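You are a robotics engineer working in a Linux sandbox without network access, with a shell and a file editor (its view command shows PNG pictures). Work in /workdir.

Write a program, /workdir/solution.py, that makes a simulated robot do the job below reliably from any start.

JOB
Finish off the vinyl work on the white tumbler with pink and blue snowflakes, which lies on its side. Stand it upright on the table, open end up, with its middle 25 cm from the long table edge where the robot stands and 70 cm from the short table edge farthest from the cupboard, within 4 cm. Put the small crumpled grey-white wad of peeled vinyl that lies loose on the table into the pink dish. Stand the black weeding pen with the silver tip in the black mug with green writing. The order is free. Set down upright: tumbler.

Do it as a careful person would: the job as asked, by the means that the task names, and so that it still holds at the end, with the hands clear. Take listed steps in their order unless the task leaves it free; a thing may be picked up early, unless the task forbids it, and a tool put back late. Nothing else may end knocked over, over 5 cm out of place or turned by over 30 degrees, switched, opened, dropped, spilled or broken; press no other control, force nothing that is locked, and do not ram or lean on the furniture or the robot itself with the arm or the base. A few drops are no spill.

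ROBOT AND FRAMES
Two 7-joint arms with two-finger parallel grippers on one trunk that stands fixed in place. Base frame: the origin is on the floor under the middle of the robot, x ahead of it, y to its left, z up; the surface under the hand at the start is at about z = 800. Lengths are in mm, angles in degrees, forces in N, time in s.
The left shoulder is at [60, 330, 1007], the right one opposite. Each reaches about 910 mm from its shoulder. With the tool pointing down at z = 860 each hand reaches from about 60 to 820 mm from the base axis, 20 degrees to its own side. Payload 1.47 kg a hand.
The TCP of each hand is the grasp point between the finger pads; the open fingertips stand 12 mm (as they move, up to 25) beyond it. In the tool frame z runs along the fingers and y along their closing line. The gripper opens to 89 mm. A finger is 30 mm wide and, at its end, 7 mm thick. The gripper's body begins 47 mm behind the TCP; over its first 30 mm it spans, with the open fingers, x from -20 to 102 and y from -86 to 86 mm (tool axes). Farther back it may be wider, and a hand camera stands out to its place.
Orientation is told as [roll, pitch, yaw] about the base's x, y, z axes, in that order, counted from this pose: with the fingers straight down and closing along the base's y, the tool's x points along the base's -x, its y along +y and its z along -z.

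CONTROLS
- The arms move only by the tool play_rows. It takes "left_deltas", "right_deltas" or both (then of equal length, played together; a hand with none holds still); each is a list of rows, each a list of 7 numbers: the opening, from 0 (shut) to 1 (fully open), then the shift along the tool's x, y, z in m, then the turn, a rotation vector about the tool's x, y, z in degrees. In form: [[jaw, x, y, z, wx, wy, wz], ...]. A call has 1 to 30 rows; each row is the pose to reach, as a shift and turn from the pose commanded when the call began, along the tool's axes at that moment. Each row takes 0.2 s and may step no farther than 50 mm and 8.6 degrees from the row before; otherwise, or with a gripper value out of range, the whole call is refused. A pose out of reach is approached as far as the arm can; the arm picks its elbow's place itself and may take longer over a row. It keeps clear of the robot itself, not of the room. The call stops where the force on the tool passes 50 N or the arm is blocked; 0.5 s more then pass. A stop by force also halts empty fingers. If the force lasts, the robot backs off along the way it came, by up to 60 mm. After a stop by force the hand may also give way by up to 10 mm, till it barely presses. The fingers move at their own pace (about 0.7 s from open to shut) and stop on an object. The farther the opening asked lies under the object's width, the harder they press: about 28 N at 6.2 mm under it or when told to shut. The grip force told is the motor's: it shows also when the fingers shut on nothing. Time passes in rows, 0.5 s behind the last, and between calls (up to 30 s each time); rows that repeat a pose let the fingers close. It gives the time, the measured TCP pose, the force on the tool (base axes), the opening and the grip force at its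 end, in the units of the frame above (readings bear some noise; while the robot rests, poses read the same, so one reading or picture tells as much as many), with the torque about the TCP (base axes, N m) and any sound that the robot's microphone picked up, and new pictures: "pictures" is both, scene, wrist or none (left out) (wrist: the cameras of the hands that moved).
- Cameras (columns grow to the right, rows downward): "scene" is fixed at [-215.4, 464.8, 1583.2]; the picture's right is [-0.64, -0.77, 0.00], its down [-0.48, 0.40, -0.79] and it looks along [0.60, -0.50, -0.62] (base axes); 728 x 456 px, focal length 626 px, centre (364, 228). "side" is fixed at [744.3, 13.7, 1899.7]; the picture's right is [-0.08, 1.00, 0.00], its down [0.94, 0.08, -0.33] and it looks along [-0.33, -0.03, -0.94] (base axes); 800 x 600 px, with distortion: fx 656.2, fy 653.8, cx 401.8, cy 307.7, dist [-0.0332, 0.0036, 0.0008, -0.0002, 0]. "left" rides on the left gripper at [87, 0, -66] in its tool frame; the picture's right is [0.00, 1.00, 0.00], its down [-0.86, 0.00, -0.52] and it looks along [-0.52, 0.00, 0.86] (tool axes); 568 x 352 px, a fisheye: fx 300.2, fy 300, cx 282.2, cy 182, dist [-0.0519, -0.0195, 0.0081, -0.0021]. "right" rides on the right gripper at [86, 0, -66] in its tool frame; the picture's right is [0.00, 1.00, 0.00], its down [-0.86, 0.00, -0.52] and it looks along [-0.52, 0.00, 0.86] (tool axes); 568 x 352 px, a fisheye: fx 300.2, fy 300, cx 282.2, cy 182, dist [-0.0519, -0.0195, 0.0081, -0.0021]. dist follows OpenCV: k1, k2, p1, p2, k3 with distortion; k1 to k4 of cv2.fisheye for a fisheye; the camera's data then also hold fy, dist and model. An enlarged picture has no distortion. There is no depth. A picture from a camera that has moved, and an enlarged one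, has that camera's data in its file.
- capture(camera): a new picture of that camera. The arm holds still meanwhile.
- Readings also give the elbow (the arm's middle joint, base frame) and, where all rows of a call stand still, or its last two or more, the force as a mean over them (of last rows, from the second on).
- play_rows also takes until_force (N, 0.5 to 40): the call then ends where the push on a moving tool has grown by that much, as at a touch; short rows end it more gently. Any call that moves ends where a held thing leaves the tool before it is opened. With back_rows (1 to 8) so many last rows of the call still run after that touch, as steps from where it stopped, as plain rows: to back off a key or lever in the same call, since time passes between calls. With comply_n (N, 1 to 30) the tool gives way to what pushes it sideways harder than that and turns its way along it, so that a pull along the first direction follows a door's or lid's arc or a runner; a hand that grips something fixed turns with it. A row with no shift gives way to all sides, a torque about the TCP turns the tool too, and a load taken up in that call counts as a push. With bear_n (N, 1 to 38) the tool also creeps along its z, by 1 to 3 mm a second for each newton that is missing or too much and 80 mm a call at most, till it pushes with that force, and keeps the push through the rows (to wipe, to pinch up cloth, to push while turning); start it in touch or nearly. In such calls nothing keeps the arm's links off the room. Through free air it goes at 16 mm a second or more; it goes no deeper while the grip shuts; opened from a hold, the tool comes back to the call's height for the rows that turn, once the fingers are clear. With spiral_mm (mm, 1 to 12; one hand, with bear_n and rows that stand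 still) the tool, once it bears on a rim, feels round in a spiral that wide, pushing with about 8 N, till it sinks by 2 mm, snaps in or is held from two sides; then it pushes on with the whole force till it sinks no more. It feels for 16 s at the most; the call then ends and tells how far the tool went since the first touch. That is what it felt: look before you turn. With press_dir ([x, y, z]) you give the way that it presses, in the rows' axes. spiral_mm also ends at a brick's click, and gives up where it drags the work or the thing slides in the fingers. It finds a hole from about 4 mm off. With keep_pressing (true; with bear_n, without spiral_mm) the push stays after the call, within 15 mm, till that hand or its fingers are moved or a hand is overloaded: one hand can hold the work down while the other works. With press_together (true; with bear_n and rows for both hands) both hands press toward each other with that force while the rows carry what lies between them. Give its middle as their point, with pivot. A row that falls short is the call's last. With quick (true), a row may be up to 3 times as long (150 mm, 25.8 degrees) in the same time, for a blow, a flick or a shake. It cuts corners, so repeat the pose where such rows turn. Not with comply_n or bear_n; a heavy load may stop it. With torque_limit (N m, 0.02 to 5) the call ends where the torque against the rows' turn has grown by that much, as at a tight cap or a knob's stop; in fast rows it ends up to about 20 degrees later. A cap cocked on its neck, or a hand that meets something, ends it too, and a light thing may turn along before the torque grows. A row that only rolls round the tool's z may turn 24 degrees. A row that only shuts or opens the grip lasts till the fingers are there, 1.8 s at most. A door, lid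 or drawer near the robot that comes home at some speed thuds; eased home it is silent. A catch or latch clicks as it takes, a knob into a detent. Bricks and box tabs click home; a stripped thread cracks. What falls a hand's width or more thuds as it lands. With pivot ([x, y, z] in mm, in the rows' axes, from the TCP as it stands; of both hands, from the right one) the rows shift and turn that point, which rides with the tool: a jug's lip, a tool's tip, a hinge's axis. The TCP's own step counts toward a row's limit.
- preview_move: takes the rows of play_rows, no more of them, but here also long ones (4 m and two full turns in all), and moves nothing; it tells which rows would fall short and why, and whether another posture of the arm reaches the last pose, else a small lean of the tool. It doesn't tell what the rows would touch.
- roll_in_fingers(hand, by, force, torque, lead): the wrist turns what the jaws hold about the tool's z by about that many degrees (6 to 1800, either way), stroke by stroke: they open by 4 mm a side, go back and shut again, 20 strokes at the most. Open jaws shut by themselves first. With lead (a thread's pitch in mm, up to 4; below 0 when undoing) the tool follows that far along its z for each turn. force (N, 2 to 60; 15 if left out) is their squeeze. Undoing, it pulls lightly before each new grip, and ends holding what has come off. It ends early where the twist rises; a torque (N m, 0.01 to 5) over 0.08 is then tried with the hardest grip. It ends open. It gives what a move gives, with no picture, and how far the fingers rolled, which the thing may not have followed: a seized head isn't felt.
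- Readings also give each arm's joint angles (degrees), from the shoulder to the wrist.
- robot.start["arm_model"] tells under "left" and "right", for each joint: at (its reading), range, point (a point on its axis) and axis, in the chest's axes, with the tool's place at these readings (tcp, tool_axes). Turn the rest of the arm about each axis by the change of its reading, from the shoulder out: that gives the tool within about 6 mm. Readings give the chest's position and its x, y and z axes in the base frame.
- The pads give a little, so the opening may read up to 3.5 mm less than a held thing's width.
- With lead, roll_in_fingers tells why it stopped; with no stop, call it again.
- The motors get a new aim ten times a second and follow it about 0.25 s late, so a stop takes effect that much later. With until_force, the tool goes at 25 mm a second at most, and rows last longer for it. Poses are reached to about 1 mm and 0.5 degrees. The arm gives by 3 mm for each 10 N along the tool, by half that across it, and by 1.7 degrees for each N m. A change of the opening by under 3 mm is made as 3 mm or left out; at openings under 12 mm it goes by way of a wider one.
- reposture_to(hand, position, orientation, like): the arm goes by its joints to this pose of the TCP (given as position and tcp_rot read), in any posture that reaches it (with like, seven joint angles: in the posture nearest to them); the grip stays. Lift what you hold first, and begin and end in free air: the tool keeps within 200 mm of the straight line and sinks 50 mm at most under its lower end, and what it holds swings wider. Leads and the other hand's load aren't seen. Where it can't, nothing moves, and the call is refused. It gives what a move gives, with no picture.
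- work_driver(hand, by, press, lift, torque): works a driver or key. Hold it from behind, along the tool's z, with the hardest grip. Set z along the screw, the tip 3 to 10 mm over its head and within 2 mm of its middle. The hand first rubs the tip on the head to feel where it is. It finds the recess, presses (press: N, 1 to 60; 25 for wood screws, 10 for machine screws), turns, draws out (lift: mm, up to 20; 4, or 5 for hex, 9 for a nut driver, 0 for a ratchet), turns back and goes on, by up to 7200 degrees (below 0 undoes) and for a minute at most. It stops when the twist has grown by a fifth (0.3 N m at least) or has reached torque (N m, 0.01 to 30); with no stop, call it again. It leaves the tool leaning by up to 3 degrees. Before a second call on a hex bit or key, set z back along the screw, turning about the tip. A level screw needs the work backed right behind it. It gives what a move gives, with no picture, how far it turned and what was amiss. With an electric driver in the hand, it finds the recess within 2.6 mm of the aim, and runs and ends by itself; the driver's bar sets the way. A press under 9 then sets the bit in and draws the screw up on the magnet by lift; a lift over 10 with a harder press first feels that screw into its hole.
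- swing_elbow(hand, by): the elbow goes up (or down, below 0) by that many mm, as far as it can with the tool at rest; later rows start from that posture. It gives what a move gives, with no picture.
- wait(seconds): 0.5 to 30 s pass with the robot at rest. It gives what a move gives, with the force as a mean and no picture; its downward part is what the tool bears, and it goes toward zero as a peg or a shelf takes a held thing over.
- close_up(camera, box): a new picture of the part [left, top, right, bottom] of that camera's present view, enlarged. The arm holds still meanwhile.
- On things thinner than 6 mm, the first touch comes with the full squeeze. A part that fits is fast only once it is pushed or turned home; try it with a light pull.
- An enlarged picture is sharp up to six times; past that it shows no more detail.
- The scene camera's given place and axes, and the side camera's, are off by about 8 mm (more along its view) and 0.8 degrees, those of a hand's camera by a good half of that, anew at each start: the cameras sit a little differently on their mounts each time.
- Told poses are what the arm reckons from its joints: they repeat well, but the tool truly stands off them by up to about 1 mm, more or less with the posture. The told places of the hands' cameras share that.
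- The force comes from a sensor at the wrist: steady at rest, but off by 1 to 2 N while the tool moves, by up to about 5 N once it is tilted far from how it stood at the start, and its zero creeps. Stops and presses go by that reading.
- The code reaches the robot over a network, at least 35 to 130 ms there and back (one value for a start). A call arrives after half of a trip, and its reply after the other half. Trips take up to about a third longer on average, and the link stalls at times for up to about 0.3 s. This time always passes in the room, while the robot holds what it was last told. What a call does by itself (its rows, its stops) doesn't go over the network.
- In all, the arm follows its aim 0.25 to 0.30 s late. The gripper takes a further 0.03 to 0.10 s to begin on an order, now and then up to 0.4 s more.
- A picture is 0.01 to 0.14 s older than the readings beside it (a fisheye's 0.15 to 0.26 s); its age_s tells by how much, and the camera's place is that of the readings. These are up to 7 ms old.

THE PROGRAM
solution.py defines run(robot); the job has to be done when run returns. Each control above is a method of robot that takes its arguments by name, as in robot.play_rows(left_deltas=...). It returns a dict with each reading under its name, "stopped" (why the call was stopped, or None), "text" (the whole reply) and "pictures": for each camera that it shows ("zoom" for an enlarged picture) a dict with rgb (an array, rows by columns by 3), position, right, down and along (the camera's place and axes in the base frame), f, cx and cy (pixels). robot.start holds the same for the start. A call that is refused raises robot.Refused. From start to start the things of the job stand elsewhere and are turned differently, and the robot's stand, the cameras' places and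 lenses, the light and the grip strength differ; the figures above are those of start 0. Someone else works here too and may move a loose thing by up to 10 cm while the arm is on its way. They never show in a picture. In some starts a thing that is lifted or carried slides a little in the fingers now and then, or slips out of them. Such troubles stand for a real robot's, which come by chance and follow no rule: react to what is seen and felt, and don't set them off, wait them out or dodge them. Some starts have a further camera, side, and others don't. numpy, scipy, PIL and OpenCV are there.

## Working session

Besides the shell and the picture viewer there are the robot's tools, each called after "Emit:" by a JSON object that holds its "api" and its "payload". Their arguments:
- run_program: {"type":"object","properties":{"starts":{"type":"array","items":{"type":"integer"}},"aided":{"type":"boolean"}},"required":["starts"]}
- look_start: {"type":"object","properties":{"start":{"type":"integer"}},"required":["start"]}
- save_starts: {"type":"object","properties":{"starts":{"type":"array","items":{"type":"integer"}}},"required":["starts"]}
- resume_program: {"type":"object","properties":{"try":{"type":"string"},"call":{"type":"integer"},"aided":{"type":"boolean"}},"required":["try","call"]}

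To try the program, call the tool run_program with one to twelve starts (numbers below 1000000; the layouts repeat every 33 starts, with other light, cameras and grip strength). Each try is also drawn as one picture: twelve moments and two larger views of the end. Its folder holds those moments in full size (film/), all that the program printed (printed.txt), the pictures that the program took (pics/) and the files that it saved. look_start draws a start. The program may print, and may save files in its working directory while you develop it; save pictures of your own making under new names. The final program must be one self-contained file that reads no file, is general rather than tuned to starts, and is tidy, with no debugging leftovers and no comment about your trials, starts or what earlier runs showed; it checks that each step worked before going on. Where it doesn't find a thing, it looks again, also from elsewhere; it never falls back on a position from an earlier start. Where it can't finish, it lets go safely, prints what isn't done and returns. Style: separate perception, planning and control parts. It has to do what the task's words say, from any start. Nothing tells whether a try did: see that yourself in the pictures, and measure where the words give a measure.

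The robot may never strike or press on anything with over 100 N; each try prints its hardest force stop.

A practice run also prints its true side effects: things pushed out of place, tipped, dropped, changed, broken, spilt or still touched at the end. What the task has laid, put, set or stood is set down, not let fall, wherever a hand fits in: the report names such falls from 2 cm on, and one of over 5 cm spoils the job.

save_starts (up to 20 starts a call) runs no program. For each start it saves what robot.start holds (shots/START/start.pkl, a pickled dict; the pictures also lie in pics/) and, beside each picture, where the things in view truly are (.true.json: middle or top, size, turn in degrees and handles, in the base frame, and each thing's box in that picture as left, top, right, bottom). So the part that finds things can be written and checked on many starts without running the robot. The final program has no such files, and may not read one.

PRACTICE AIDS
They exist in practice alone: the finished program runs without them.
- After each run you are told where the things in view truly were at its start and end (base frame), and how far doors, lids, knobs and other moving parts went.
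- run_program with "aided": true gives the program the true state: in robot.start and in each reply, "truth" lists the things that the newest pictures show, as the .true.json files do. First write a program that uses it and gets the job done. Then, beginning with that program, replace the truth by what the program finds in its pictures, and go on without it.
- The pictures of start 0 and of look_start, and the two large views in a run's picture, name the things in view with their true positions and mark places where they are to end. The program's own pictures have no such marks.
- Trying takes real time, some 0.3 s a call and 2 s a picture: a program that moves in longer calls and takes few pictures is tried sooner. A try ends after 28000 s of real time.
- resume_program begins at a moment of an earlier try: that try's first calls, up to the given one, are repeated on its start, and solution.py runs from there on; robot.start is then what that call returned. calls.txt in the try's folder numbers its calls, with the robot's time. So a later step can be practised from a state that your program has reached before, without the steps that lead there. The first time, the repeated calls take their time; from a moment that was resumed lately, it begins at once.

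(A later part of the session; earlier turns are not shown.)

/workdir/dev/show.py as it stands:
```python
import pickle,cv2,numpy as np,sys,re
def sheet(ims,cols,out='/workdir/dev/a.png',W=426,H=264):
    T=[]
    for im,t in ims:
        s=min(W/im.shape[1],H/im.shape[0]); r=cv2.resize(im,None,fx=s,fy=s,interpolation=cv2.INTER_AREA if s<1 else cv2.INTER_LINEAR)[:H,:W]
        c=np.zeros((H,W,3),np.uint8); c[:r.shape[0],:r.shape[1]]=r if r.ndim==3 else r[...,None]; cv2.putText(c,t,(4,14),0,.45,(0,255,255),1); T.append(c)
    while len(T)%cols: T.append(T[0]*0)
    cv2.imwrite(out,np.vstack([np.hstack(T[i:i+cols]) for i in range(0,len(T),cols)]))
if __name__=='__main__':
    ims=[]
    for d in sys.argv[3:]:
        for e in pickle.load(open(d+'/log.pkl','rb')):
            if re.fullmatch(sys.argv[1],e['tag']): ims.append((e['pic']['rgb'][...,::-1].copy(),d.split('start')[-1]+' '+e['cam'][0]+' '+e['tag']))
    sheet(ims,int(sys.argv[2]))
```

```bash
cd /workdir; grep -B4 -A1 "fell short" runs/007_start8/trace.txt | cut -c1-260; grep -B6 -A0 "MOVED LATE" runs/007_start8/trace.txt | cut -c1-200;  grep -B5 "MOVED" runs/007_start3/trace.txt | cut -c1-200; grep -E " (73|74|76|77|78)\.[0-9] s" runs/007_start8/calls.txt; for s in 2 3 8 9; do grep -B2 -A2 "no way" runs/007_start$s/trace.txt | cut -c1-110 | head -5; done; grep -h "side view" runs/007_start*/trace.txt
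```

```text
shot dish right [('tumbler', [688.0, 113.0, 837.0], -112.0, 90), ('nyl wad', [246.0, 270.0, 806.0], 12.0, 0), ('ap dish', [454.0, 28.0, 815.0], 69.0, 0), ('ing pen', [298.0, -41.0, 807.0], -90.0, 90), ('eel mug', [368.0, -222.0, 844.0], 132.0, 0), ('nyl wad', 
   40.7 play r 8 [262.2, 232.3, 983.7] F [0.9, 0.4, 0.6] w 88.9 0.1 
shot wad right [('tumbler', [688.0, 113.0, 837.0], -112.0, 90), ('nyl wad', [246.0, 270.0, 806.0], 12.0, 0), ('ap dish', [454.0, 28.0, 815.0], 69.0, 0), ('ing pen', [298.0, -41.0, 807.0], -90.0, 90), ('eel mug', [368.0, -222.0, 844.0], 132.0, 0), ('nyl wad', [
   46.1 play r 12 [254.4, 247.7, 946.1] F [0.5, 0.1, 0.4] w 88.9 0.1 
TRAVEL STOP fell short
   47.7 play r 3 [254.5, 248.0, 946.1] F [0.6, 0.3, 0.2] w 38.0 0.1 
   54.3 play r 30 [247.1, 268.3, 842.2] F [0.1, 0.1, 0.2] w 38.0 0.1 
   55.5 play r 3 [246.7, 270.5, 831.8] F [0.4, -0.3, 0.3] w 38.0 0.0 
   59.2 play r 19 [245.4, 270.4, 823.9] F [0.0, -0.4, 0.3] w 38.0 0.1 stopped in row 16 (right hand): the force on the tool changed by as much as was asked; the commanded pose now lies on the row's li
touch at -2.8500000000000227
   60.0 play r 1 [245.3, 270.2, 824.9] F [0.4, -0.3, 0.1] w 38.0 0.0 
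shot wad_at right [('tumbler', [688.0, 113.0, 837.0], -112.0, 90), ('nyl wad', [254.0, 188.0, 806.0], 8.0, 0), ('ap dish', [454.0, 28.0, 815.0], 69.0, 0), ('ing pen', [298.0, -41.0, 807.0], -90.0, 90)
MOVED LATE
   52.0 play l 6 [340.5, 600.4, 1141.2] F [-0.3, -0.1, 0.1] w 88.9 0.0 
   55.3 repo l 0 [286.7, -35.0, 1110.0] F [-0.4, 0.3, 0.1] w 88.9 0.1 
   57.1 play l 6 [302.1, -60.0, 891.9] F [-0.3, -0.1, 0.3] w 88.9 0.1 
   58.8 play l 3 [301.9, -59.9, 891.9] F [-0.3, 0.1, 0.0] w 38.2 0.0 
shot wad_hover left [('tumbler', [638.0, 163.0, 837.0], -112.0, 90), ('nyl wad', [352.0, -120.0, 806.0], -72.0, 0), ('ap dish', [402.0, 85.0, 815.0], 40.0, 0), ('ing pen', [248.0, 9.0, 807.0], -90.0, 
MOVED
42 73.7 s play_rows
43 73.7 s capture
44 74.7 s play_rows
45 76.0 s play_rows
46 77.3 s play_rows
47 78.5 s play_rows
   151.2 play l 3 [273.4, -148.6, 1028.0] F [0.1, 0.2, 0.2] w 88.8 0.0 
   153.3 play r 6 [320.3, -398.2, 1196.9] F [-0.6, 0.6, -0.2] w 88.8 0.0 
TRAVEL STOP it found no way there; nothing moved
   156.1 play l 10 [280.9, -112.6, 1058.4] F [-0.5, -0.2, -0.3] w 88.8 0.1 
shot pen_check left [('tumbler', [688.0, 163.0, 837.0], -112.0, 90), ('nyl wad', [534.0, -74.0, 810.0], -159.0
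   163.4 play l 3 [353.0, -225.9, 1027.5] F [-0.2, -0.1, 0.0] w 88.9 0.1 
   165.6 play r 7 [331.7, -480.5, 1197.5] F [0.2, -0.6, 0.1] w 88.9 0.1 
TRAVEL STOP it found no way there; nothing moved
   169.4 play l 15 [357.6, -199.0, 1059.2] F [0.0, -0.4, 0.3] w 88.9 0.0 
shot pen_check left [('tumbler', [638.0, 163.0, 837.0], -112.0, 90), ('nyl wad', [390.0, 78.0, 810.0], -114.0,
shot pen_over left [('tumbler', [688.0, 113.0, 837.0], -112.0, 90), ('nyl wad', [449.0, 18.0, 810.0], 49.0, 0)
   149.5 play r 6 [340.3, -600.1, 1139.7] F [-0.4, 0.2, -0.8] w 88.9 0.2 
TRAVEL STOP it found no way there; nothing moved
   151.6 play r 6 [339.8, -599.8, 1139.2] F [-0.1, 0.0, -0.3] w 88.9 0.0 
TRAVEL STOP it found no way there; nothing moved
   152.0 play l 3 [407.5, -337.0, 1022.4] F [0.3, 0.4, 0.1] w 88.7 0.1 
   154.3 play r 7 [315.5, -536.6, 1198.7] F [-0.1, -0.3, 0.8] w 88.7 0.1 
TRAVEL STOP it found no way there; nothing moved
   157.9 play l 14 [415.2, -317.0, 1058.9] F [0.2, 0.2, 0.1] w 88.7 0.0 
shot pen_check left [('tumbler', [688.0, 113.0, 837.0], -112.0, 90), ('nyl wad', [604.0, -178.0, 810.0], -115.
side view 25.0 [ 537.1  -27.2 1170.8]
side view 0.0 [ 320.6 -398.7 1197.5]
side view 0.0 [ 333.1 -483.  1197.6]
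side view 18.5 [ 530.6  155.7 1076.9]
side view 12.5 [ 306.3 -500.8 1198.3]
side view 18.5 [ 530.7  105.5 1076.6]
side view 18.5 [ 345.8 -588.6 1104.3]
side view 22.709093898887318 [ 580.4   55.8 1077.3]
side view 7.5 [ 300.1 -529.  1120.8]
side view 12.5 [ 253.5  144.1 1170.3]
side view 0.0 [ 331.9 -583.  1198.3]
side view 12.5 [ 252.7  145.4 1170.5]
```

```bash
cd /workdir; python3 dev/show.py '(pen|tumbler)_inhand_z|lost2_z' 6 runs/007_start{1,2,3,5,7,8,9,15}; python3 - <<'E'
import cv2
im=cv2.imread('/workdir/dev/a.png'); 
import numpy as np
t=[im[r*264:(r+1)*264,c*426:c*426+264] for r in range(im.shape[0]//264) for c in range(6)]
cv2.imwrite('/workdir/dev/a.png',np.vstack([np.hstack(t[i:i+6]) for i in range(0,len(t),6)]))
E
```

```text
(no output)
```

View /workdir/dev/a.png

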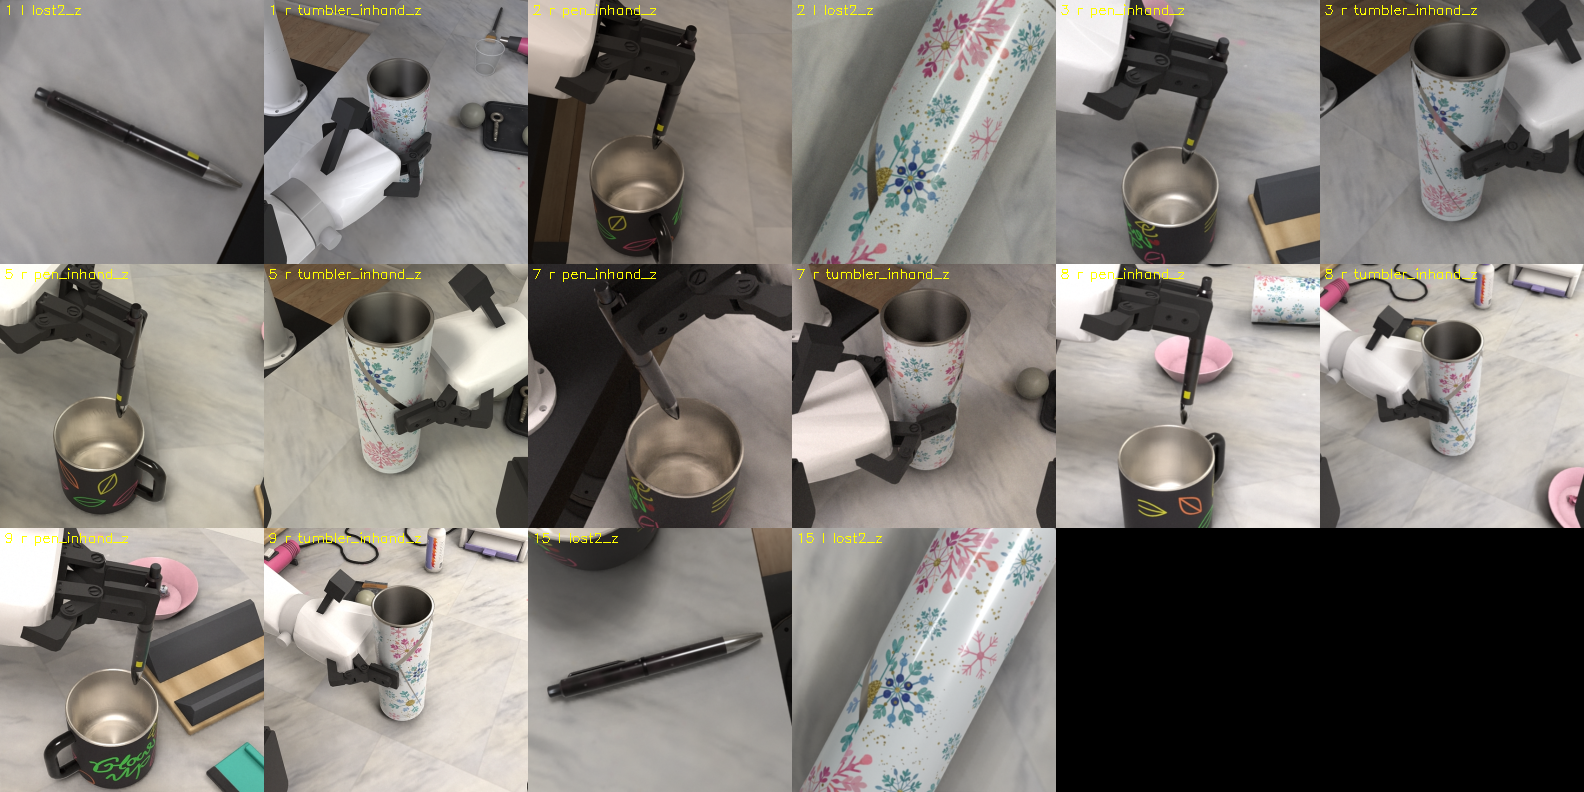

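```bash
cd /workdir; ls; ls src exp dev runs; cat src/00_head.py src/10_things.py
```

```text
dev
exp
lib_dev.py
pics
runs
shots
solution.py
src
start0
dev:
a.png
b.png
g.py
k.py
m_left_0.png
m_scene_0.png
m_scene_12.png
m_side_0.png
p.py
show.py
sub.py

exp:
aided_job.py
aj.py
base.py
e1.py
e2.py
e3.py
e4.py

runs:
003_start0
004_start0
005_start0
006_start0
007_start1
007_start15
007_start2
007_start3
007_start5
007_start7
007_start8
007_start9

src:
00_head.py
10_things.py
30_arm.py
31_room.py
32_plan.py
40_control.py
"""Finish the vinyl work: wad into the dish, pen into the mug, tumbler upright.

Parts: geometry helpers, perception (pictures to things), planning (things to
hand poses), control (hand poses to robot calls) and the job that ties them.
Lengths are in mm and angles in degrees, in the robot's base frame.
"""
import itertools
from dataclasses import dataclass, field

import cv2
import numpy as np
from scipy import ndimage
from scipy.optimize import least_squares
from scipy.spatial.transform import Rotation

SIDES = ("left", "right")
UP = np.array([0.0, 0.0, 1.0])

# The job.
FROM_LONG_EDGE = 250.0
FROM_SHORT_EDGE = 700.0
GOAL_TOLERANCE = 40.0

# The things.
NOMINAL_TABLE_Z = 800.0
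TUMBLER_RADIUS, TUMBLER_LENGTH = 37.0, 205.0
DISH_RADIUS, DISH_HEIGHT, DISH_FLOOR_RADIUS, DISH_FLOOR = 54.0, 30.0, 33.0, 4.0
MUG_RADIUS, MUG_HEIGHT, MUG_FLOOR, MUG_HANDLE_REACH = 43.5, 89.0, 12.0, 77.0
PEN_RADIUS, PEN_LENGTH, PEN_CONE = 6.0, 136.0, 20.0
WAD_RADIUS, WAD_HEIGHT = 8.5, 12.0

# The hand.
FULL_OPENING = 88.8
TOOL_DOWN = np.diag([-1.0, 1.0, -1.0])
CAMERA_PLACE = np.array([87.0, 0.0, -66.0])
CAMERA_TILT = 31.0


# ---------------------------------------------------------------------------
# Geometry
# ---------------------------------------------------------------------------

def other_side(side):
    return "right" if side == "left" else "left"


def unit(vector):
    vector = np.asarray(vector, float)
    return vector / np.linalg.norm(vector)


def heading(angle):
    """Level unit vector (or vectors) at the given angle from the base's x."""
    angle = np.radians(angle)
    return np.stack([np.cos(angle), np.sin(angle), np.zeros_like(angle)], -1)


def bearing(vector):
    return float(np.degrees(np.arctan2(vector[1], vector[0])))


def wrap(angle):
    return (angle + 180.0) % 360.0 - 180.0


def level_distance(a, b):
    return float(np.hypot(a[0] - b[0], a[1] - b[1]))


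def at_height(point, z):
    return np.array([point[0], point[1], z], float)


def turn_about(axis, angle):
    return cv2.Rodrigues(np.asarray(axis, float) * np.radians(angle))[0]


def turn_between(first, second):
    """Rotation vector (degrees, base axes) that takes one frame to the other."""
    return Rotation.from_matrix(second @ first.T).as_rotvec(degrees=True)


def tool_axes(yaw, tilt=0.0):
    """Fingers down with the camera toward `yaw`, then tipped toward the camera."""
    return turn_about(UP, yaw + 180.0) @ turn_about([0, 1, 0], tilt) @ TOOL_DOWN


@dataclass
class Pose:
    """Place and axes (as columns) of a tool."""
    p: np.ndarray
    axes: np.ndarray

    def shifted(self, shift):
        return Pose(self.p + shift, self.axes)

    def backed(self, distance):
        return self.shifted(-distance * self.axes[:, 2])

    def to_base(self, points):
        return self.p + np.asarray(points) @ self.axes.T

    def to_tool(self, points):
        return (np.asarray(points) - self.p) @ self.axes

    def steps_to(self, other, length, angle):
        """Poses along the straight way to `other`, no farther apart than given."""
        shift, turn = other.p - self.p, turn_between(self.axes, other.axes)
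        count = max(1, int(np.ceil(max(np.linalg.norm(shift) / length,
                                       np.linalg.norm(turn) / angle))))
        return [Pose(self.p + shift * k / count, turn_about(turn, k / count) @ self.axes)
                for k in range(1, count + 1)]


def read_pose(readings, side):
    turn = Rotation.from_euler("xyz", readings[f"{side}_tcp_rot"], degrees=True)
    return Pose(np.array(readings[f"{side}_position"], float), turn.as_matrix() @ TOOL_DOWN)


# ---------------------------------------------------------------------------
# What is known of the table and the things on it
# ---------------------------------------------------------------------------

@dataclass
class Rod:
    """The tumbler or the pen: `axis` runs from the end that is to stand."""
    foot: np.ndarray
    axis: np.ndarray
    length: float
    radius: float

    def at(self, distance):
        return self.foot + np.multiply.outer(distance, self.axis)

    @property
    def centre(self):
        return self.at(self.length / 2)

    @property
    def lowest(self):
        ends = self.at(np.array([0.0, self.length]))
        return ends[:, 2].min() - self.radius * np.hypot(*self.axis[:2])

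    def reversed(self):
        return Rod(self.at(self.length), -self.axis, self.length, self.radius)

    def in_tool(self, pose):
        return Rod(pose.to_tool(self.foot), self.axis @ pose.axes, self.length, self.radius)

    def in_base(self, pose):
        return Rod(pose.to_base(self.foot), pose.axes @ self.axis, self.length, self.radius)

    def spheres(self):
        count = int(self.length / self.radius) + 1
        centres = self.at(np.linspace(self.radius, self.length - self.radius, count))
        return np.c_[centres, np.full(count, self.radius)]

    def distance(self, points):
        along = (points - self.foot) @ self.axis
        beside = np.linalg.norm(points - self.at(along), axis=-1) - self.radius
        beyond = np.abs(along - self.length / 2) - self.length / 2
        return np.where((beside < 0) | (beyond < 0), np.maximum(beside, beyond),
                        np.hypot(beside, beyond))


def wall_distance(points, centre, low, high):
    """Distance to a round wall that runs from `low` to `high` (radius, height)."""
    offset = points - centre
    section = np.stack([np.hypot(offset[..., 0], offset[..., 1]), offset[..., 2]], -1) - low
    span = np.subtract(high, low)
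    share = np.clip(section @ span / (span @ span), 0.0, 1.0)
    return np.linalg.norm(section - share[..., None] * span, axis=-1)


@dataclass
class Wad:
    centre: np.ndarray

    def distance(self, points):
        return np.linalg.norm(points - self.centre, axis=-1) - WAD_RADIUS


@dataclass
class Dish:
    """`centre` lies on the table; `scraps` are the wads that lie in the dish."""
    centre: np.ndarray
    scraps: list = field(default_factory=list)

    def distance(self, points):
        wall = wall_distance(points, self.centre, (DISH_FLOOR_RADIUS, 1.0),
                             (DISH_RADIUS - 1.0, DISH_HEIGHT - 1.0)) - 1.0
        return np.min([wall] + [scrap.distance(points) for scrap in self.scraps], axis=0)


@dataclass
class Mug:
    """`centre` lies on the table; `handle` is the handle's bearing, if it was seen."""
    centre: np.ndarray
    handle: float = None

    def distance(self, points):
        radius = MUG_RADIUS - 2.0
        wall = wall_distance(points, self.centre, (radius, 0.0), (radius, MUG_HEIGHT - 2.0)) - 2.0
        radius = MUG_HANDLE_REACH - 16.0
        if self.handle is None:
            handle = wall_distance(points, self.centre, (radius, 0.0), (radius, 66.0)) - 16.0
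        else:
            foot = self.centre + radius * heading(self.handle)
            handle = wall_distance(points, foot, (0.0, 0.0), (0.0, 66.0)) - 16.0
        return np.minimum(wall, handle)


@dataclass
class Scene:
    """All that is known; a thing that has not been found is None."""
    table_z: float = NOMINAL_TABLE_Z
    long_edge: tuple = None
    short_edge: tuple = None
    clutter: object = None
    tumbler: Rod = None
    pen: Rod = None
    wad: Wad = None
    dish: Dish = None
    mug: Mug = None

    def inside_table(self, points):
        """Distance from the nearer of the known edges (inward normal, offset)."""
        depths = [points @ edge[0] - edge[1] for edge in (self.long_edge, self.short_edge) if edge]
        return np.min(depths + [np.full(np.shape(points)[:-1], 1e3)], axis=0)

    def tumbler_goal(self):
        normals = np.array([self.long_edge[0][:2], self.short_edge[0][:2]])
        offsets = [self.long_edge[1] + FROM_LONG_EDGE, self.short_edge[1] + FROM_SHORT_EDGE]
        return at_height(np.linalg.solve(normals, offsets), self.table_z)

    def things(self, without=None):
        names = ("tumbler", "pen", "wad", "dish", "mug")
        return [getattr(self, name) for name in names
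                if name != without and getattr(self, name) is not None]
```

```bash
cd /workdir; cat src/30_arm.py src/31_room.py src/32_plan.py
```

```text
# ---------------------------------------------------------------------------
# Planning: the arm and the room
# ---------------------------------------------------------------------------

class Arm:
    """Kinematic model of one arm."""

    def __init__(self, start, side):
        model = start["arm_model"][side]
        chest = np.array(start["chest axes"], float)
        origin = np.array(start["chest position"], float)
        self.known = np.array(model["at"], float)
        self.limits = np.array(model["range"], float)
        self.points = origin + np.array(model["point"]) @ chest
        self.axes = np.array([unit(axis) for axis in np.array(model["axis"]) @ chest])
        self.tool = Pose(origin + np.array(model["tcp"]) @ chest,
                         (np.array(model["tool_axes"]) @ chest).T)
        self.shoulder = self.points[0]

    def forward(self, joints):
        """The tool's pose and each joint's point and axis."""
        turn, shift = np.eye(3), np.zeros(3)
        points, axes = np.empty((7, 3)), np.empty((7, 3))
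        for k in range(7):
            points[k], axes[k] = turn @ self.points[k] + shift, turn @ self.axes[k]
            turn = turn @ turn_about(self.axes[k], joints[k] - self.known[k])
            shift = points[k] - turn @ self.points[k]
        return Pose(turn @ self.tool.p + shift, turn @ self.tool.axes), points, axes

    def solve(self, pose, joints, rounds=8, fixed=None):
        """Joint angles for the pose, by the least change from `joints`."""
        joints = np.array(joints, float)
        for _ in range(rounds):
            now, points, axes = self.forward(joints)
            miss = np.r_[(pose.p - now.p) / 300.0, np.radians(turn_between(now.axes, pose.axes))]
            size = np.linalg.norm(miss)
            if size < 2e-3:
                return joints
            jacobian = np.vstack([np.cross(axes, now.p - points).T / 300.0, axes.T])
            if fixed is not None:
                jacobian[:, fixed] = 0.0
            miss *= min(1.0, 0.5 / size)
            joints += np.degrees(jacobian.T @ np.linalg.solve(
                jacobian @ jacobian.T + 1e-3 * np.eye(6), miss))
        return None

    def room(self, joints):
        """Degrees left to a joint limit, a folded or stretched elbow or a straight wrist."""
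        return float(min((joints - self.limits[:, 0]).min(), (self.limits[:, 1] - joints).min(),
                         174.0 - joints[3], joints[3] - 26.0, joints[5] - 12.0))

    def may_reach(self, pose):
        """A quick test that rules out what is far beyond the arm."""
        return np.linalg.norm(pose.backed(245.0).p - self.shoulder) < 725.0

    def posture(self, pose):
        """The elbow-up posture for a pose, or None where it is out of reach."""
        if not self.may_reach(pose):
            return None
        joints = np.array([0.0, -10.0, 0.0, 100.0, 0.0, 80.0, 0.0])
        joints[0] = bearing(pose.backed(245.0).p - self.shoulder) * np.sign(self.axes[0, 2])
        now, _, axes = self.forward(joints)
        joints[6] = turn_between(now.axes, pose.axes) @ axes[6]
        joints = self.solve(pose, joints, rounds=30, fixed=2)
        if joints is None:
            return None
        joints[[0, 4, 6]] = wrap(joints[[0, 4, 6]])
        return joints if self.room(joints) > 4.0 else None

    def follow(self, joints, poses):
        """Postures along a dense path, or None where the arm can't follow it."""
        postures = []
        for pose in poses:
            joints = self.solve(pose, joints)
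            if joints is None or self.room(joints) < 4.0:
                return None
            postures.append(joints)
        return postures

    def spheres(self, joints):
        """Rows of x, y, z and radius that cover the wrist and the forearm."""
        _, points, _ = self.forward(joints)
        along = np.linspace(0.0, 1.0, 5)[:, None]
        return np.c_[points[4] + along * (points[3] - points[4]), np.full(5, 90.0)]


def fingertip_reach(opening):
    """How far the fingertips stand beyond the TCP at an opening."""
    return float(np.interp(opening, [0, 13, 25, 40, 55, 71, 80, 89],
                           [24.4, 25.3, 25.1, 24.1, 22.0, 18.5, 15.7, 12.0]))


def hand_spheres(opening):
    """Rows of x, y, z and radius that cover the hand, in the tool's frame."""
    tip, pad = fingertip_reach(opening), opening / 2
    knuckle = np.array([0.0, np.interp(opening, [0, 40, 71, 89], [44, 62, 73, 78]),
                        np.interp(opening, [0, 40, 71, 89], [-44, -50, -60, -69])])
    root = np.array([0.0, pad + 8.0, tip - 42.0])
    half = [[x, pad + 3.5, tip - 3.5, 3.5] for x in (-11.5, 0.0, 11.5)]
    half += [[x, pad + 6.5, tip - back, 6.5] for x in (-8.5, 8.5) for back in (13, 24, 35)]
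    half += [[*(root + share * (knuckle - root)), 11.0] for share in (0.1, 0.55, 1.0)]
    half += [[0, 32, -67, 23], [0, 24, -100, 31], [0, 14, -135, 40]]
    middle = [[0, 0, -69, 23], [-42, 0, -101, 24], [91, 0, -82, 22], [58, 0, -108, 14],
              [0, 0, -180, 52], [0, 0, -235, 60]]
    half = np.array(half)
    return np.vstack([half, half * [1, -1, 1, 1], middle])


def placed(spheres, poses):
    """The spheres of a tool frame at each of the poses, in the base frame."""
    return np.vstack([np.c_[pose.to_base(spheres[:, :3]), spheres[:, 3]] for pose in poses])


class Room:
    """What one hand has to keep clear of."""

    WANTED = 25.0

    def __init__(self, scene, arms, idle_spheres, without=None):
        self.scene = scene
        self.things = scene.things(without)
        self.shoulders = [arm.shoulder for arm in arms.values()]
        self.idle = idle_spheres

    def gap(self, spheres):
        """Least gap to the known things, the table and the robot itself."""
        centres, radii = spheres[:, :3], spheres[:, 3]
        gaps = [thing.distance(centres) for thing in self.things]
        gaps.append(np.where(radii > 10.0, centres[:, 2] - self.scene.table_z, 1e3))
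        gaps += [wall_distance(centres, shoulder, (0.0, -300.0), (0.0, 30.0)) - 95.0
                 for shoulder in self.shoulders]
        apart = np.linalg.norm(centres[:, None] - self.idle[:, :3], axis=-1) - self.idle[:, 3]
        gaps.append(apart.min(axis=1) - 20.0)
        return float((np.min(gaps, axis=0) - radii).min())

    def cost(self, spheres, least=3.0):
        """Grows as the spheres come near anything; infinite where they touch."""
        gap = self.gap(spheres)
        if gap < least:
            return np.inf
        cost = 2.0 * max(0.0, self.WANTED - gap)
        if self.scene.clutter is not None:
            gap = (self.scene.clutter.distance(spheres[:, :3]) - spheres[:, 3]).min()
            cost += float(np.clip(self.WANTED - gap, 0.0, 100.0))
        return cost


# ---------------------------------------------------------------------------
# Planning: grasps, set-downs and the ways between them
# ---------------------------------------------------------------------------

@dataclass
class Grasp:
    """A way to take a thing; `held` is the thing in the tool's frame."""
    cost: float
    pose: Pose
    held: Rod
    opening: float
    width: float
    standoff: float

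    @property
    def hover(self):
        return self.pose.backed(self.standoff)


@dataclass
class Put:
    """A way to set a held thing down: straight down by `descent`, then away."""
    cost: float
    pose: Pose
    opening: float
    descent: float
    retreat: list

    @property
    def hover(self):
        return self.pose.shifted(self.descent * UP)


def axes_across(direction, lean, camera_side):
    """Tool axes over a level rod, leaning back toward `direction` by `lean`."""
    yaw = bearing(direction) + (0.0 if camera_side > 0 else 180.0)
    return tool_axes(yaw, -lean * camera_side)


def pinch_pose(point, axes, width, floor, gap):
    """The pose whose lowest fingertip edge ends `gap` over the floor, at `point`."""
    slope = axes[2, 0]
    corner = np.array([-np.clip(slope * 30.0, -8.0, 8.0), 0.0, fingertip_reach(width)])
    drop = abs(slope) * (15.0 - abs(corner[0]))
    return Pose(at_height(point, floor + gap + drop) - axes @ corner, axes)


def righted_axes(held, axis, facing):
    """Tool axes that give a held rod this axis, with the fingers toward `facing`."""
    def frame(first, toward):
        second = unit(toward - (toward @ first) * first)
        return np.column_stack([first, second, np.cross(first, second)])
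    return frame(axis, heading(facing)) @ frame(held.axis, UP).T


def wad_grasps(scene):
    centre = scene.wad.centre
    ball = Rod(centre - UP * WAD_HEIGHT / 2, UP, WAD_HEIGHT, WAD_HEIGHT / 2)
    for yaw, tilt, opening in itertools.product(range(-180, 180, 15), (0, 10, -10, 20), (38, 28)):
        pose = pinch_pose(centre, tool_axes(yaw, tilt), 16.0, scene.table_z, 1.5)
        cost = 1.5 * abs(tilt) + 0.03 * abs(yaw) + 1.5 * (38 - opening)
        yield Grasp(cost, pose, ball.in_tool(pose), opening, 16.0, 65.0)


def wad_puts(scene, grasp):
    dish, held = scene.dish, grasp.held
    spots = [dish.centre] + [dish.centre + 13.0 * heading(a) for a in range(0, 360, 30)]
    spot = max(spots, key=lambda spot: min(
        [level_distance(spot, scrap.centre) for scrap in dish.scraps] + [40.0]))
    taken_tilt = np.degrees(np.arcsin(grasp.pose.axes[2, 0]))
    for yaw, tilt in itertools.product(range(-180, 180, 15), (0, 10, -10, 20, 30)):
        axes = tool_axes(yaw, tilt)
        pose = pinch_pose(spot, axes, grasp.width, scene.table_z + DISH_FLOOR, 3.0)
        pose = pose.shifted((spot - pose.to_base(held.centre)) * [1, 1, 0])
        turn = np.linalg.norm(turn_between(grasp.pose.axes, axes))
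        cost = 0.7 * abs(tilt - taken_tilt) + 0.4 * abs(tilt) + 0.04 * turn
        yield Put(cost, pose, grasp.width + 11.0, 50.0, [pose.shifted(80.0 * UP)])


def pen_grasps(scene):
    pen = scene.pen
    for lean, side, opening, reach in itertools.product(
            (6, 15, 25), (1, -1), (36, 26), (102.0, 110.0)):
        axes = axes_across(pen.axis, lean, side)
        pose = pinch_pose(pen.at(reach), axes, 12.0, scene.table_z, 1.2)
        cost = 1.0 * (lean - 6) + 6.0 * (side < 0) + 1.0 * (36 - opening) + 0.5 * (reach - 102)
        yield Grasp(cost, pose, pen.in_tool(pose), opening, 12.0, 65.0)


def pen_puts(scene, grasp):
    floor = scene.mug.centre + MUG_FLOOR * UP
    for facing, lean in itertools.product(range(-180, 180, 15), (PL, PL + 8)):
        axis = UP * np.cos(np.radians(lean)) + heading(facing) * np.sin(np.radians(lean))
        axes = righted_axes(grasp.held, axis, facing)
        rim_offset = (MUG_HEIGHT - MUG_FLOOR) * np.tan(np.radians(lean))
        tip = floor + heading(facing) * (31.0 - rim_offset)
        pose = Pose(tip - axes @ grasp.held.foot, axes)
        turn = np.linalg.norm(turn_between(grasp.pose.axes, axes))
        back = pose.backed(45.0)
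        yield Put(1.5 * abs(lean - PL) + 0.08 * turn, pose, 32.0, MUG_HEIGHT + 22.0,
                  [back, back.shifted(90.0 * UP)])


def tumbler_grasps(scene):
    tumbler = scene.tumbler
    if abs(tumbler.axis[2]) > 0.7:
        yield from standing_tumbler_grasps(tumbler)
        return
    for lean, side, reach in itertools.product((5, 0, -10), (1, -1), (110.0, 125.0, 95.0)):
        axes = axes_across(tumbler.axis, lean, side)
        pose = Pose(tumbler.at(reach), axes).backed(5.0)
        cost = 0.7 * (5 - lean) + 10.0 * (side < 0) + 0.8 * abs(reach - 110.0)
        yield Grasp(cost, pose, tumbler.in_tool(pose), FULL_OPENING, 2 * TUMBLER_RADIUS, 85.0)


def standing_tumbler_grasps(tumbler):
    for yaw in range(-180, 180, 15):
        pose = Pose(tumbler.centre + 15.0 * UP, tool_axes(yaw, 78.0)).backed(5.0)
        yield Grasp(0.0, pose, tumbler.in_tool(pose), FULL_OPENING, 2 * TUMBLER_RADIUS, 85.0)


def tumbler_puts(scene, grasp):
    goal = scene.tumbler_goal()
    others = scene.things(without="tumbler")

    def crowding(spot):
        gaps = [thing.distance(spot + 20.0 * UP) - TUMBLER_RADIUS for thing in others]
        return 3.0 * max(0.0, 15.0 - min(gaps, default=1e3)) + level_distance(spot, goal)
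    spots = [goal + r * heading(a) for r in (0.0, 12.0, 24.0) for a in range(0, 360, 30)]
    spot = min(spots, key=crowding)
    for facing in range(-180, 180, 15):
        axes = righted_axes(grasp.held, UP, facing)
        pose = Pose(spot - axes @ grasp.held.foot, axes)
        turn = np.linalg.norm(turn_between(grasp.pose.axes, axes))
        back = pose.backed(85.0)
        yield Put(0.15 * turn, pose, FULL_OPENING, 25.0, [back, back.shifted(110.0 * UP)])


GRASPS = {"wad": wad_grasps, "pen": pen_grasps, "tumbler": tumbler_grasps}
PUTS = {"wad": wad_puts, "pen": pen_puts, "tumbler": tumbler_puts}


def densely(start, poses, length=40.0, angle=7.5):
    path = [start]
    for pose in poses:
        path += path[-1].steps_to(pose, length, angle)
    return path[1:]


class Planner:
    """Chooses among the candidates, given where both arms now stand."""

    TRAVEL_HEIGHT = 310.0

    def __init__(self, start, scene):
        self.arms = {side: Arm(start, side) for side in SIDES}
        self.scene = scene
        self.rest = {side: self.arms[side].posture(self.rest_pose(side)) for side in SIDES}

    def rest_pose(self, side):
        outward = 1.0 if side == "left" else -1.0
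        return Pose(np.array([340.0, 600.0 * outward, NOMINAL_TABLE_Z + 340.0]),
                    tool_axes(35.0 * outward, 15.0))

    def room(self, side, without=None, idle_joints=None):
        """The room for one hand; the other arm rests unless its joints are given."""
        arm = self.arms[other_side(side)]
        joints = self.rest[other_side(side)] if idle_joints is None else idle_joints
        hand = placed(hand_spheres(FULL_OPENING), [arm.forward(joints)[0]])
        idle = np.vstack([arm.spheres(joints), hand[hand[:, 3] > 10.0]])
        return Room(self.scene, self.arms, idle, without)

    def path_cost(self, side, room, joints, path, spheres, least=3.0):
        """Cost of a dense path and the posture at its end."""
        cost = room.cost(placed(spheres, path), least)
        arm = self.arms[side]
        postures = arm.follow(joints, path) if np.isfinite(cost) else None
        if postures is None:
            return np.inf, None
        links = np.vstack([arm.spheres(posture)[:3] for posture in postures[::2]])
        tight = max(0.0, 25.0 - min(arm.room(posture) for posture in postures))
        return cost + 0.5 * room.cost(links, -25.0) + 1.5 * tight, postures[-1]

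    def carry_path(self, start, held, put, height):
        """From `start` to over the set-down, with the held thing's underside at a height."""
        def raised(pose):
            lacking = self.scene.table_z + height - held.in_base(pose).lowest
            return pose.shifted(max(0.0, lacking) * UP)
        lifted = raised(start)
        across = [raised(pose) for pose in lifted.steps_to(put.hover, 30.0, 6.0)]
        return densely(start, [lifted] + across + [put.hover])

    def put(self, name, side, grasp, start, joints, tries=10):
        """The best (cost, put, carry path) for a thing that is held at `start`."""
        room = self.room(side, without=name)
        loaded = np.vstack([hand_spheres(grasp.width), grasp.held.spheres()])
        ranked = []
        for put in PUTS[name](self.scene, grasp):
            away = densely(put.pose, put.retreat, 25.0)
            cost = put.cost + room.cost(placed(hand_spheres(put.opening), [put.pose] + away), 1.0)
            if np.isfinite(cost) and self.arms[side].may_reach(put.pose):
                ranked.append((cost, put, away))
        ranked.sort(key=lambda entry: entry[0])
        best = (np.inf, None, None)
        for cost, put, away in ranked:
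            if cost >= best[0] or (tries <= 0 and best[1]):
                break
            tries -= 1
            for height in (30.0, 60.0, 115.0):
                path = self.carry_path(start, grasp.held, put, height)
                aloft = [pose for pose in path if grasp.held.in_base(pose).lowest
                         > self.scene.table_z + 15.0] or path[-1:]
                if room.gap(placed(loaded, aloft)) < (12.0 if height < 100.0 else 3.0):
                    continue
                whole = path + densely(put.hover, [put.pose]) + away
                extra, _ = self.path_cost(side, room, joints, whole, hand_spheres(grasp.width), 1.0)
                if cost + extra < best[0]:
                    best = (cost + extra, put, path)
                break
        return best

    def pick(self, name, sides=SIDES, joints=None, near=None, tries=5):
        """The best (side, grasp) after which the thing can also be set down.

        With `joints` and `near` it keeps to grasps that this posture is at already.
        """
        ranked = []
        for side in sides:
            room = self.room(side, without=name)
            for grasp in GRASPS[name](self.scene):
                away = 0.0 if near is None else np.linalg.norm(
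                    turn_between(near.axes, grasp.pose.axes))
                if away > 20.0 or not self.arms[side].may_reach(grasp.hover):
                    continue
                way = densely(grasp.hover, [grasp.pose], 20.0)
                cost = grasp.cost + away + room.cost(placed(hand_spheres(grasp.opening), way))
                if np.isfinite(cost):
                    ranked.append((cost, side, grasp, room))
        ranked.sort(key=lambda entry: entry[0])
        best, left = (np.inf, None, None), dict.fromkeys(sides, tries)
        for cost, side, grasp, room in ranked:
            if cost >= best[0] or left[side] <= (0 if best[1] else -3 * tries):
                continue
            posture = self.arms[side].posture(grasp.hover) if joints is None else joints
            if posture is None:
                continue
            way = densely(near or grasp.hover, [grasp.hover, grasp.pose])
            extra, posture = self.path_cost(side, room, posture, way, hand_spheres(grasp.opening))
            if posture is None:
                continue
            left[side] -= 1
            cost += extra + self.put(name, side, grasp, grasp.pose, posture, tries=4)[0]
            if cost < best[0]:
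                best = (cost, side, grasp)
        return best[1:]

    def high_pose(self, side, pose):
        """A pose with the same axes, within easy reach and over all on the table."""
        shoulder = self.arms[side].shoulder
        wrist = pose.backed(245.0).p
        offset = (wrist - shoulder) * [1, 1, 0]
        distance = np.linalg.norm(offset)
        shift = unit(offset) * (np.clip(distance, 280.0, 430.0) - distance)
        rise = max(0.0, self.scene.table_z + self.TRAVEL_HEIGHT - pose.p[2])
        return pose.shifted(shift + rise * UP)

    def route(self, side, start, joints, goal, opening, idle_joints):
        """Legs that take the empty hand to `goal`: dense paths or (pose, posture) jumps."""
        arm = self.arms[side]
        room = self.room(side, idle_joints=idle_joints)
        spheres = hand_spheres(opening)
        least = min(15.0, room.gap(placed(spheres, [start, goal])) - 3.0)
        wanted = arm.posture(goal)
        if wanted is None:
            return None

        def ending(posture, path):
            if not np.isfinite(room.cost(placed(spheres, path), least)):
                return None
            postures = arm.follow(posture, path)
            return postures and postures[-1]

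        def ways(low):
            high = self.high_pose(side, low)
            return [[low.shifted(rise * UP), high] for rise in (120.0, 60.0, 0.0)]

        ends = room.cost(placed(spheres, [start, goal]), least)
        over = [start.shifted(90.0 * UP), goal.shifted(90.0 * UP)]
        for via in ([], over, [self.high_pose(side, start), self.high_pose(side, goal)]):
            path = densely(start, via + [goal])
            if room.cost(placed(spheres, path), least) <= ends + 10.0:
                posture = ending(joints, path)
                if posture is not None and np.abs(posture - wanted).max() < 25.0:
                    return [path]
        entry = self.high_pose(side, goal)
        posture = arm.posture(entry)
        if posture is None:
            return None
        ups = (densely(start, way) for way in ways(start))
        downs = (densely(entry, [way[0], goal]) for way in ways(goal))
        up = next((path for path in ups if ending(joints, path) is not None), None)
        down = next((path for path in downs if ending(posture, path) is not None), None)
        return up and down and [up, (entry, posture), down]

    def viewpoints(self, side, target, distance, looks, idle_joints=None):
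        """Reachable poses that aim the hand's camera at `target`, best first.

        `looks` are (cost, yaw, tilt) of the tool.
        """
        arm, room = self.arms[side], self.room(side, idle_joints=idle_joints)
        found = []
        for cost, yaw, tilt in looks:
            axes = tool_axes(yaw, tilt)
            along = axes @ turn_about([0, 1, 0], -CAMERA_TILT) @ UP
            pose = Pose(target - distance * along - axes @ CAMERA_PLACE, axes)
            cost += room.cost(placed(hand_spheres(FULL_OPENING), [pose]), 20.0)
            posture = arm.posture(pose) if np.isfinite(cost) else None
            if posture is not None:
                cost += room.cost(arm.spheres(posture)[:3], 0.0) + max(0.0, 25.0 - arm.room(posture))
                if np.isfinite(cost):
                    found.append((cost, pose))
        return sorted(found, key=lambda entry: entry[0])
```

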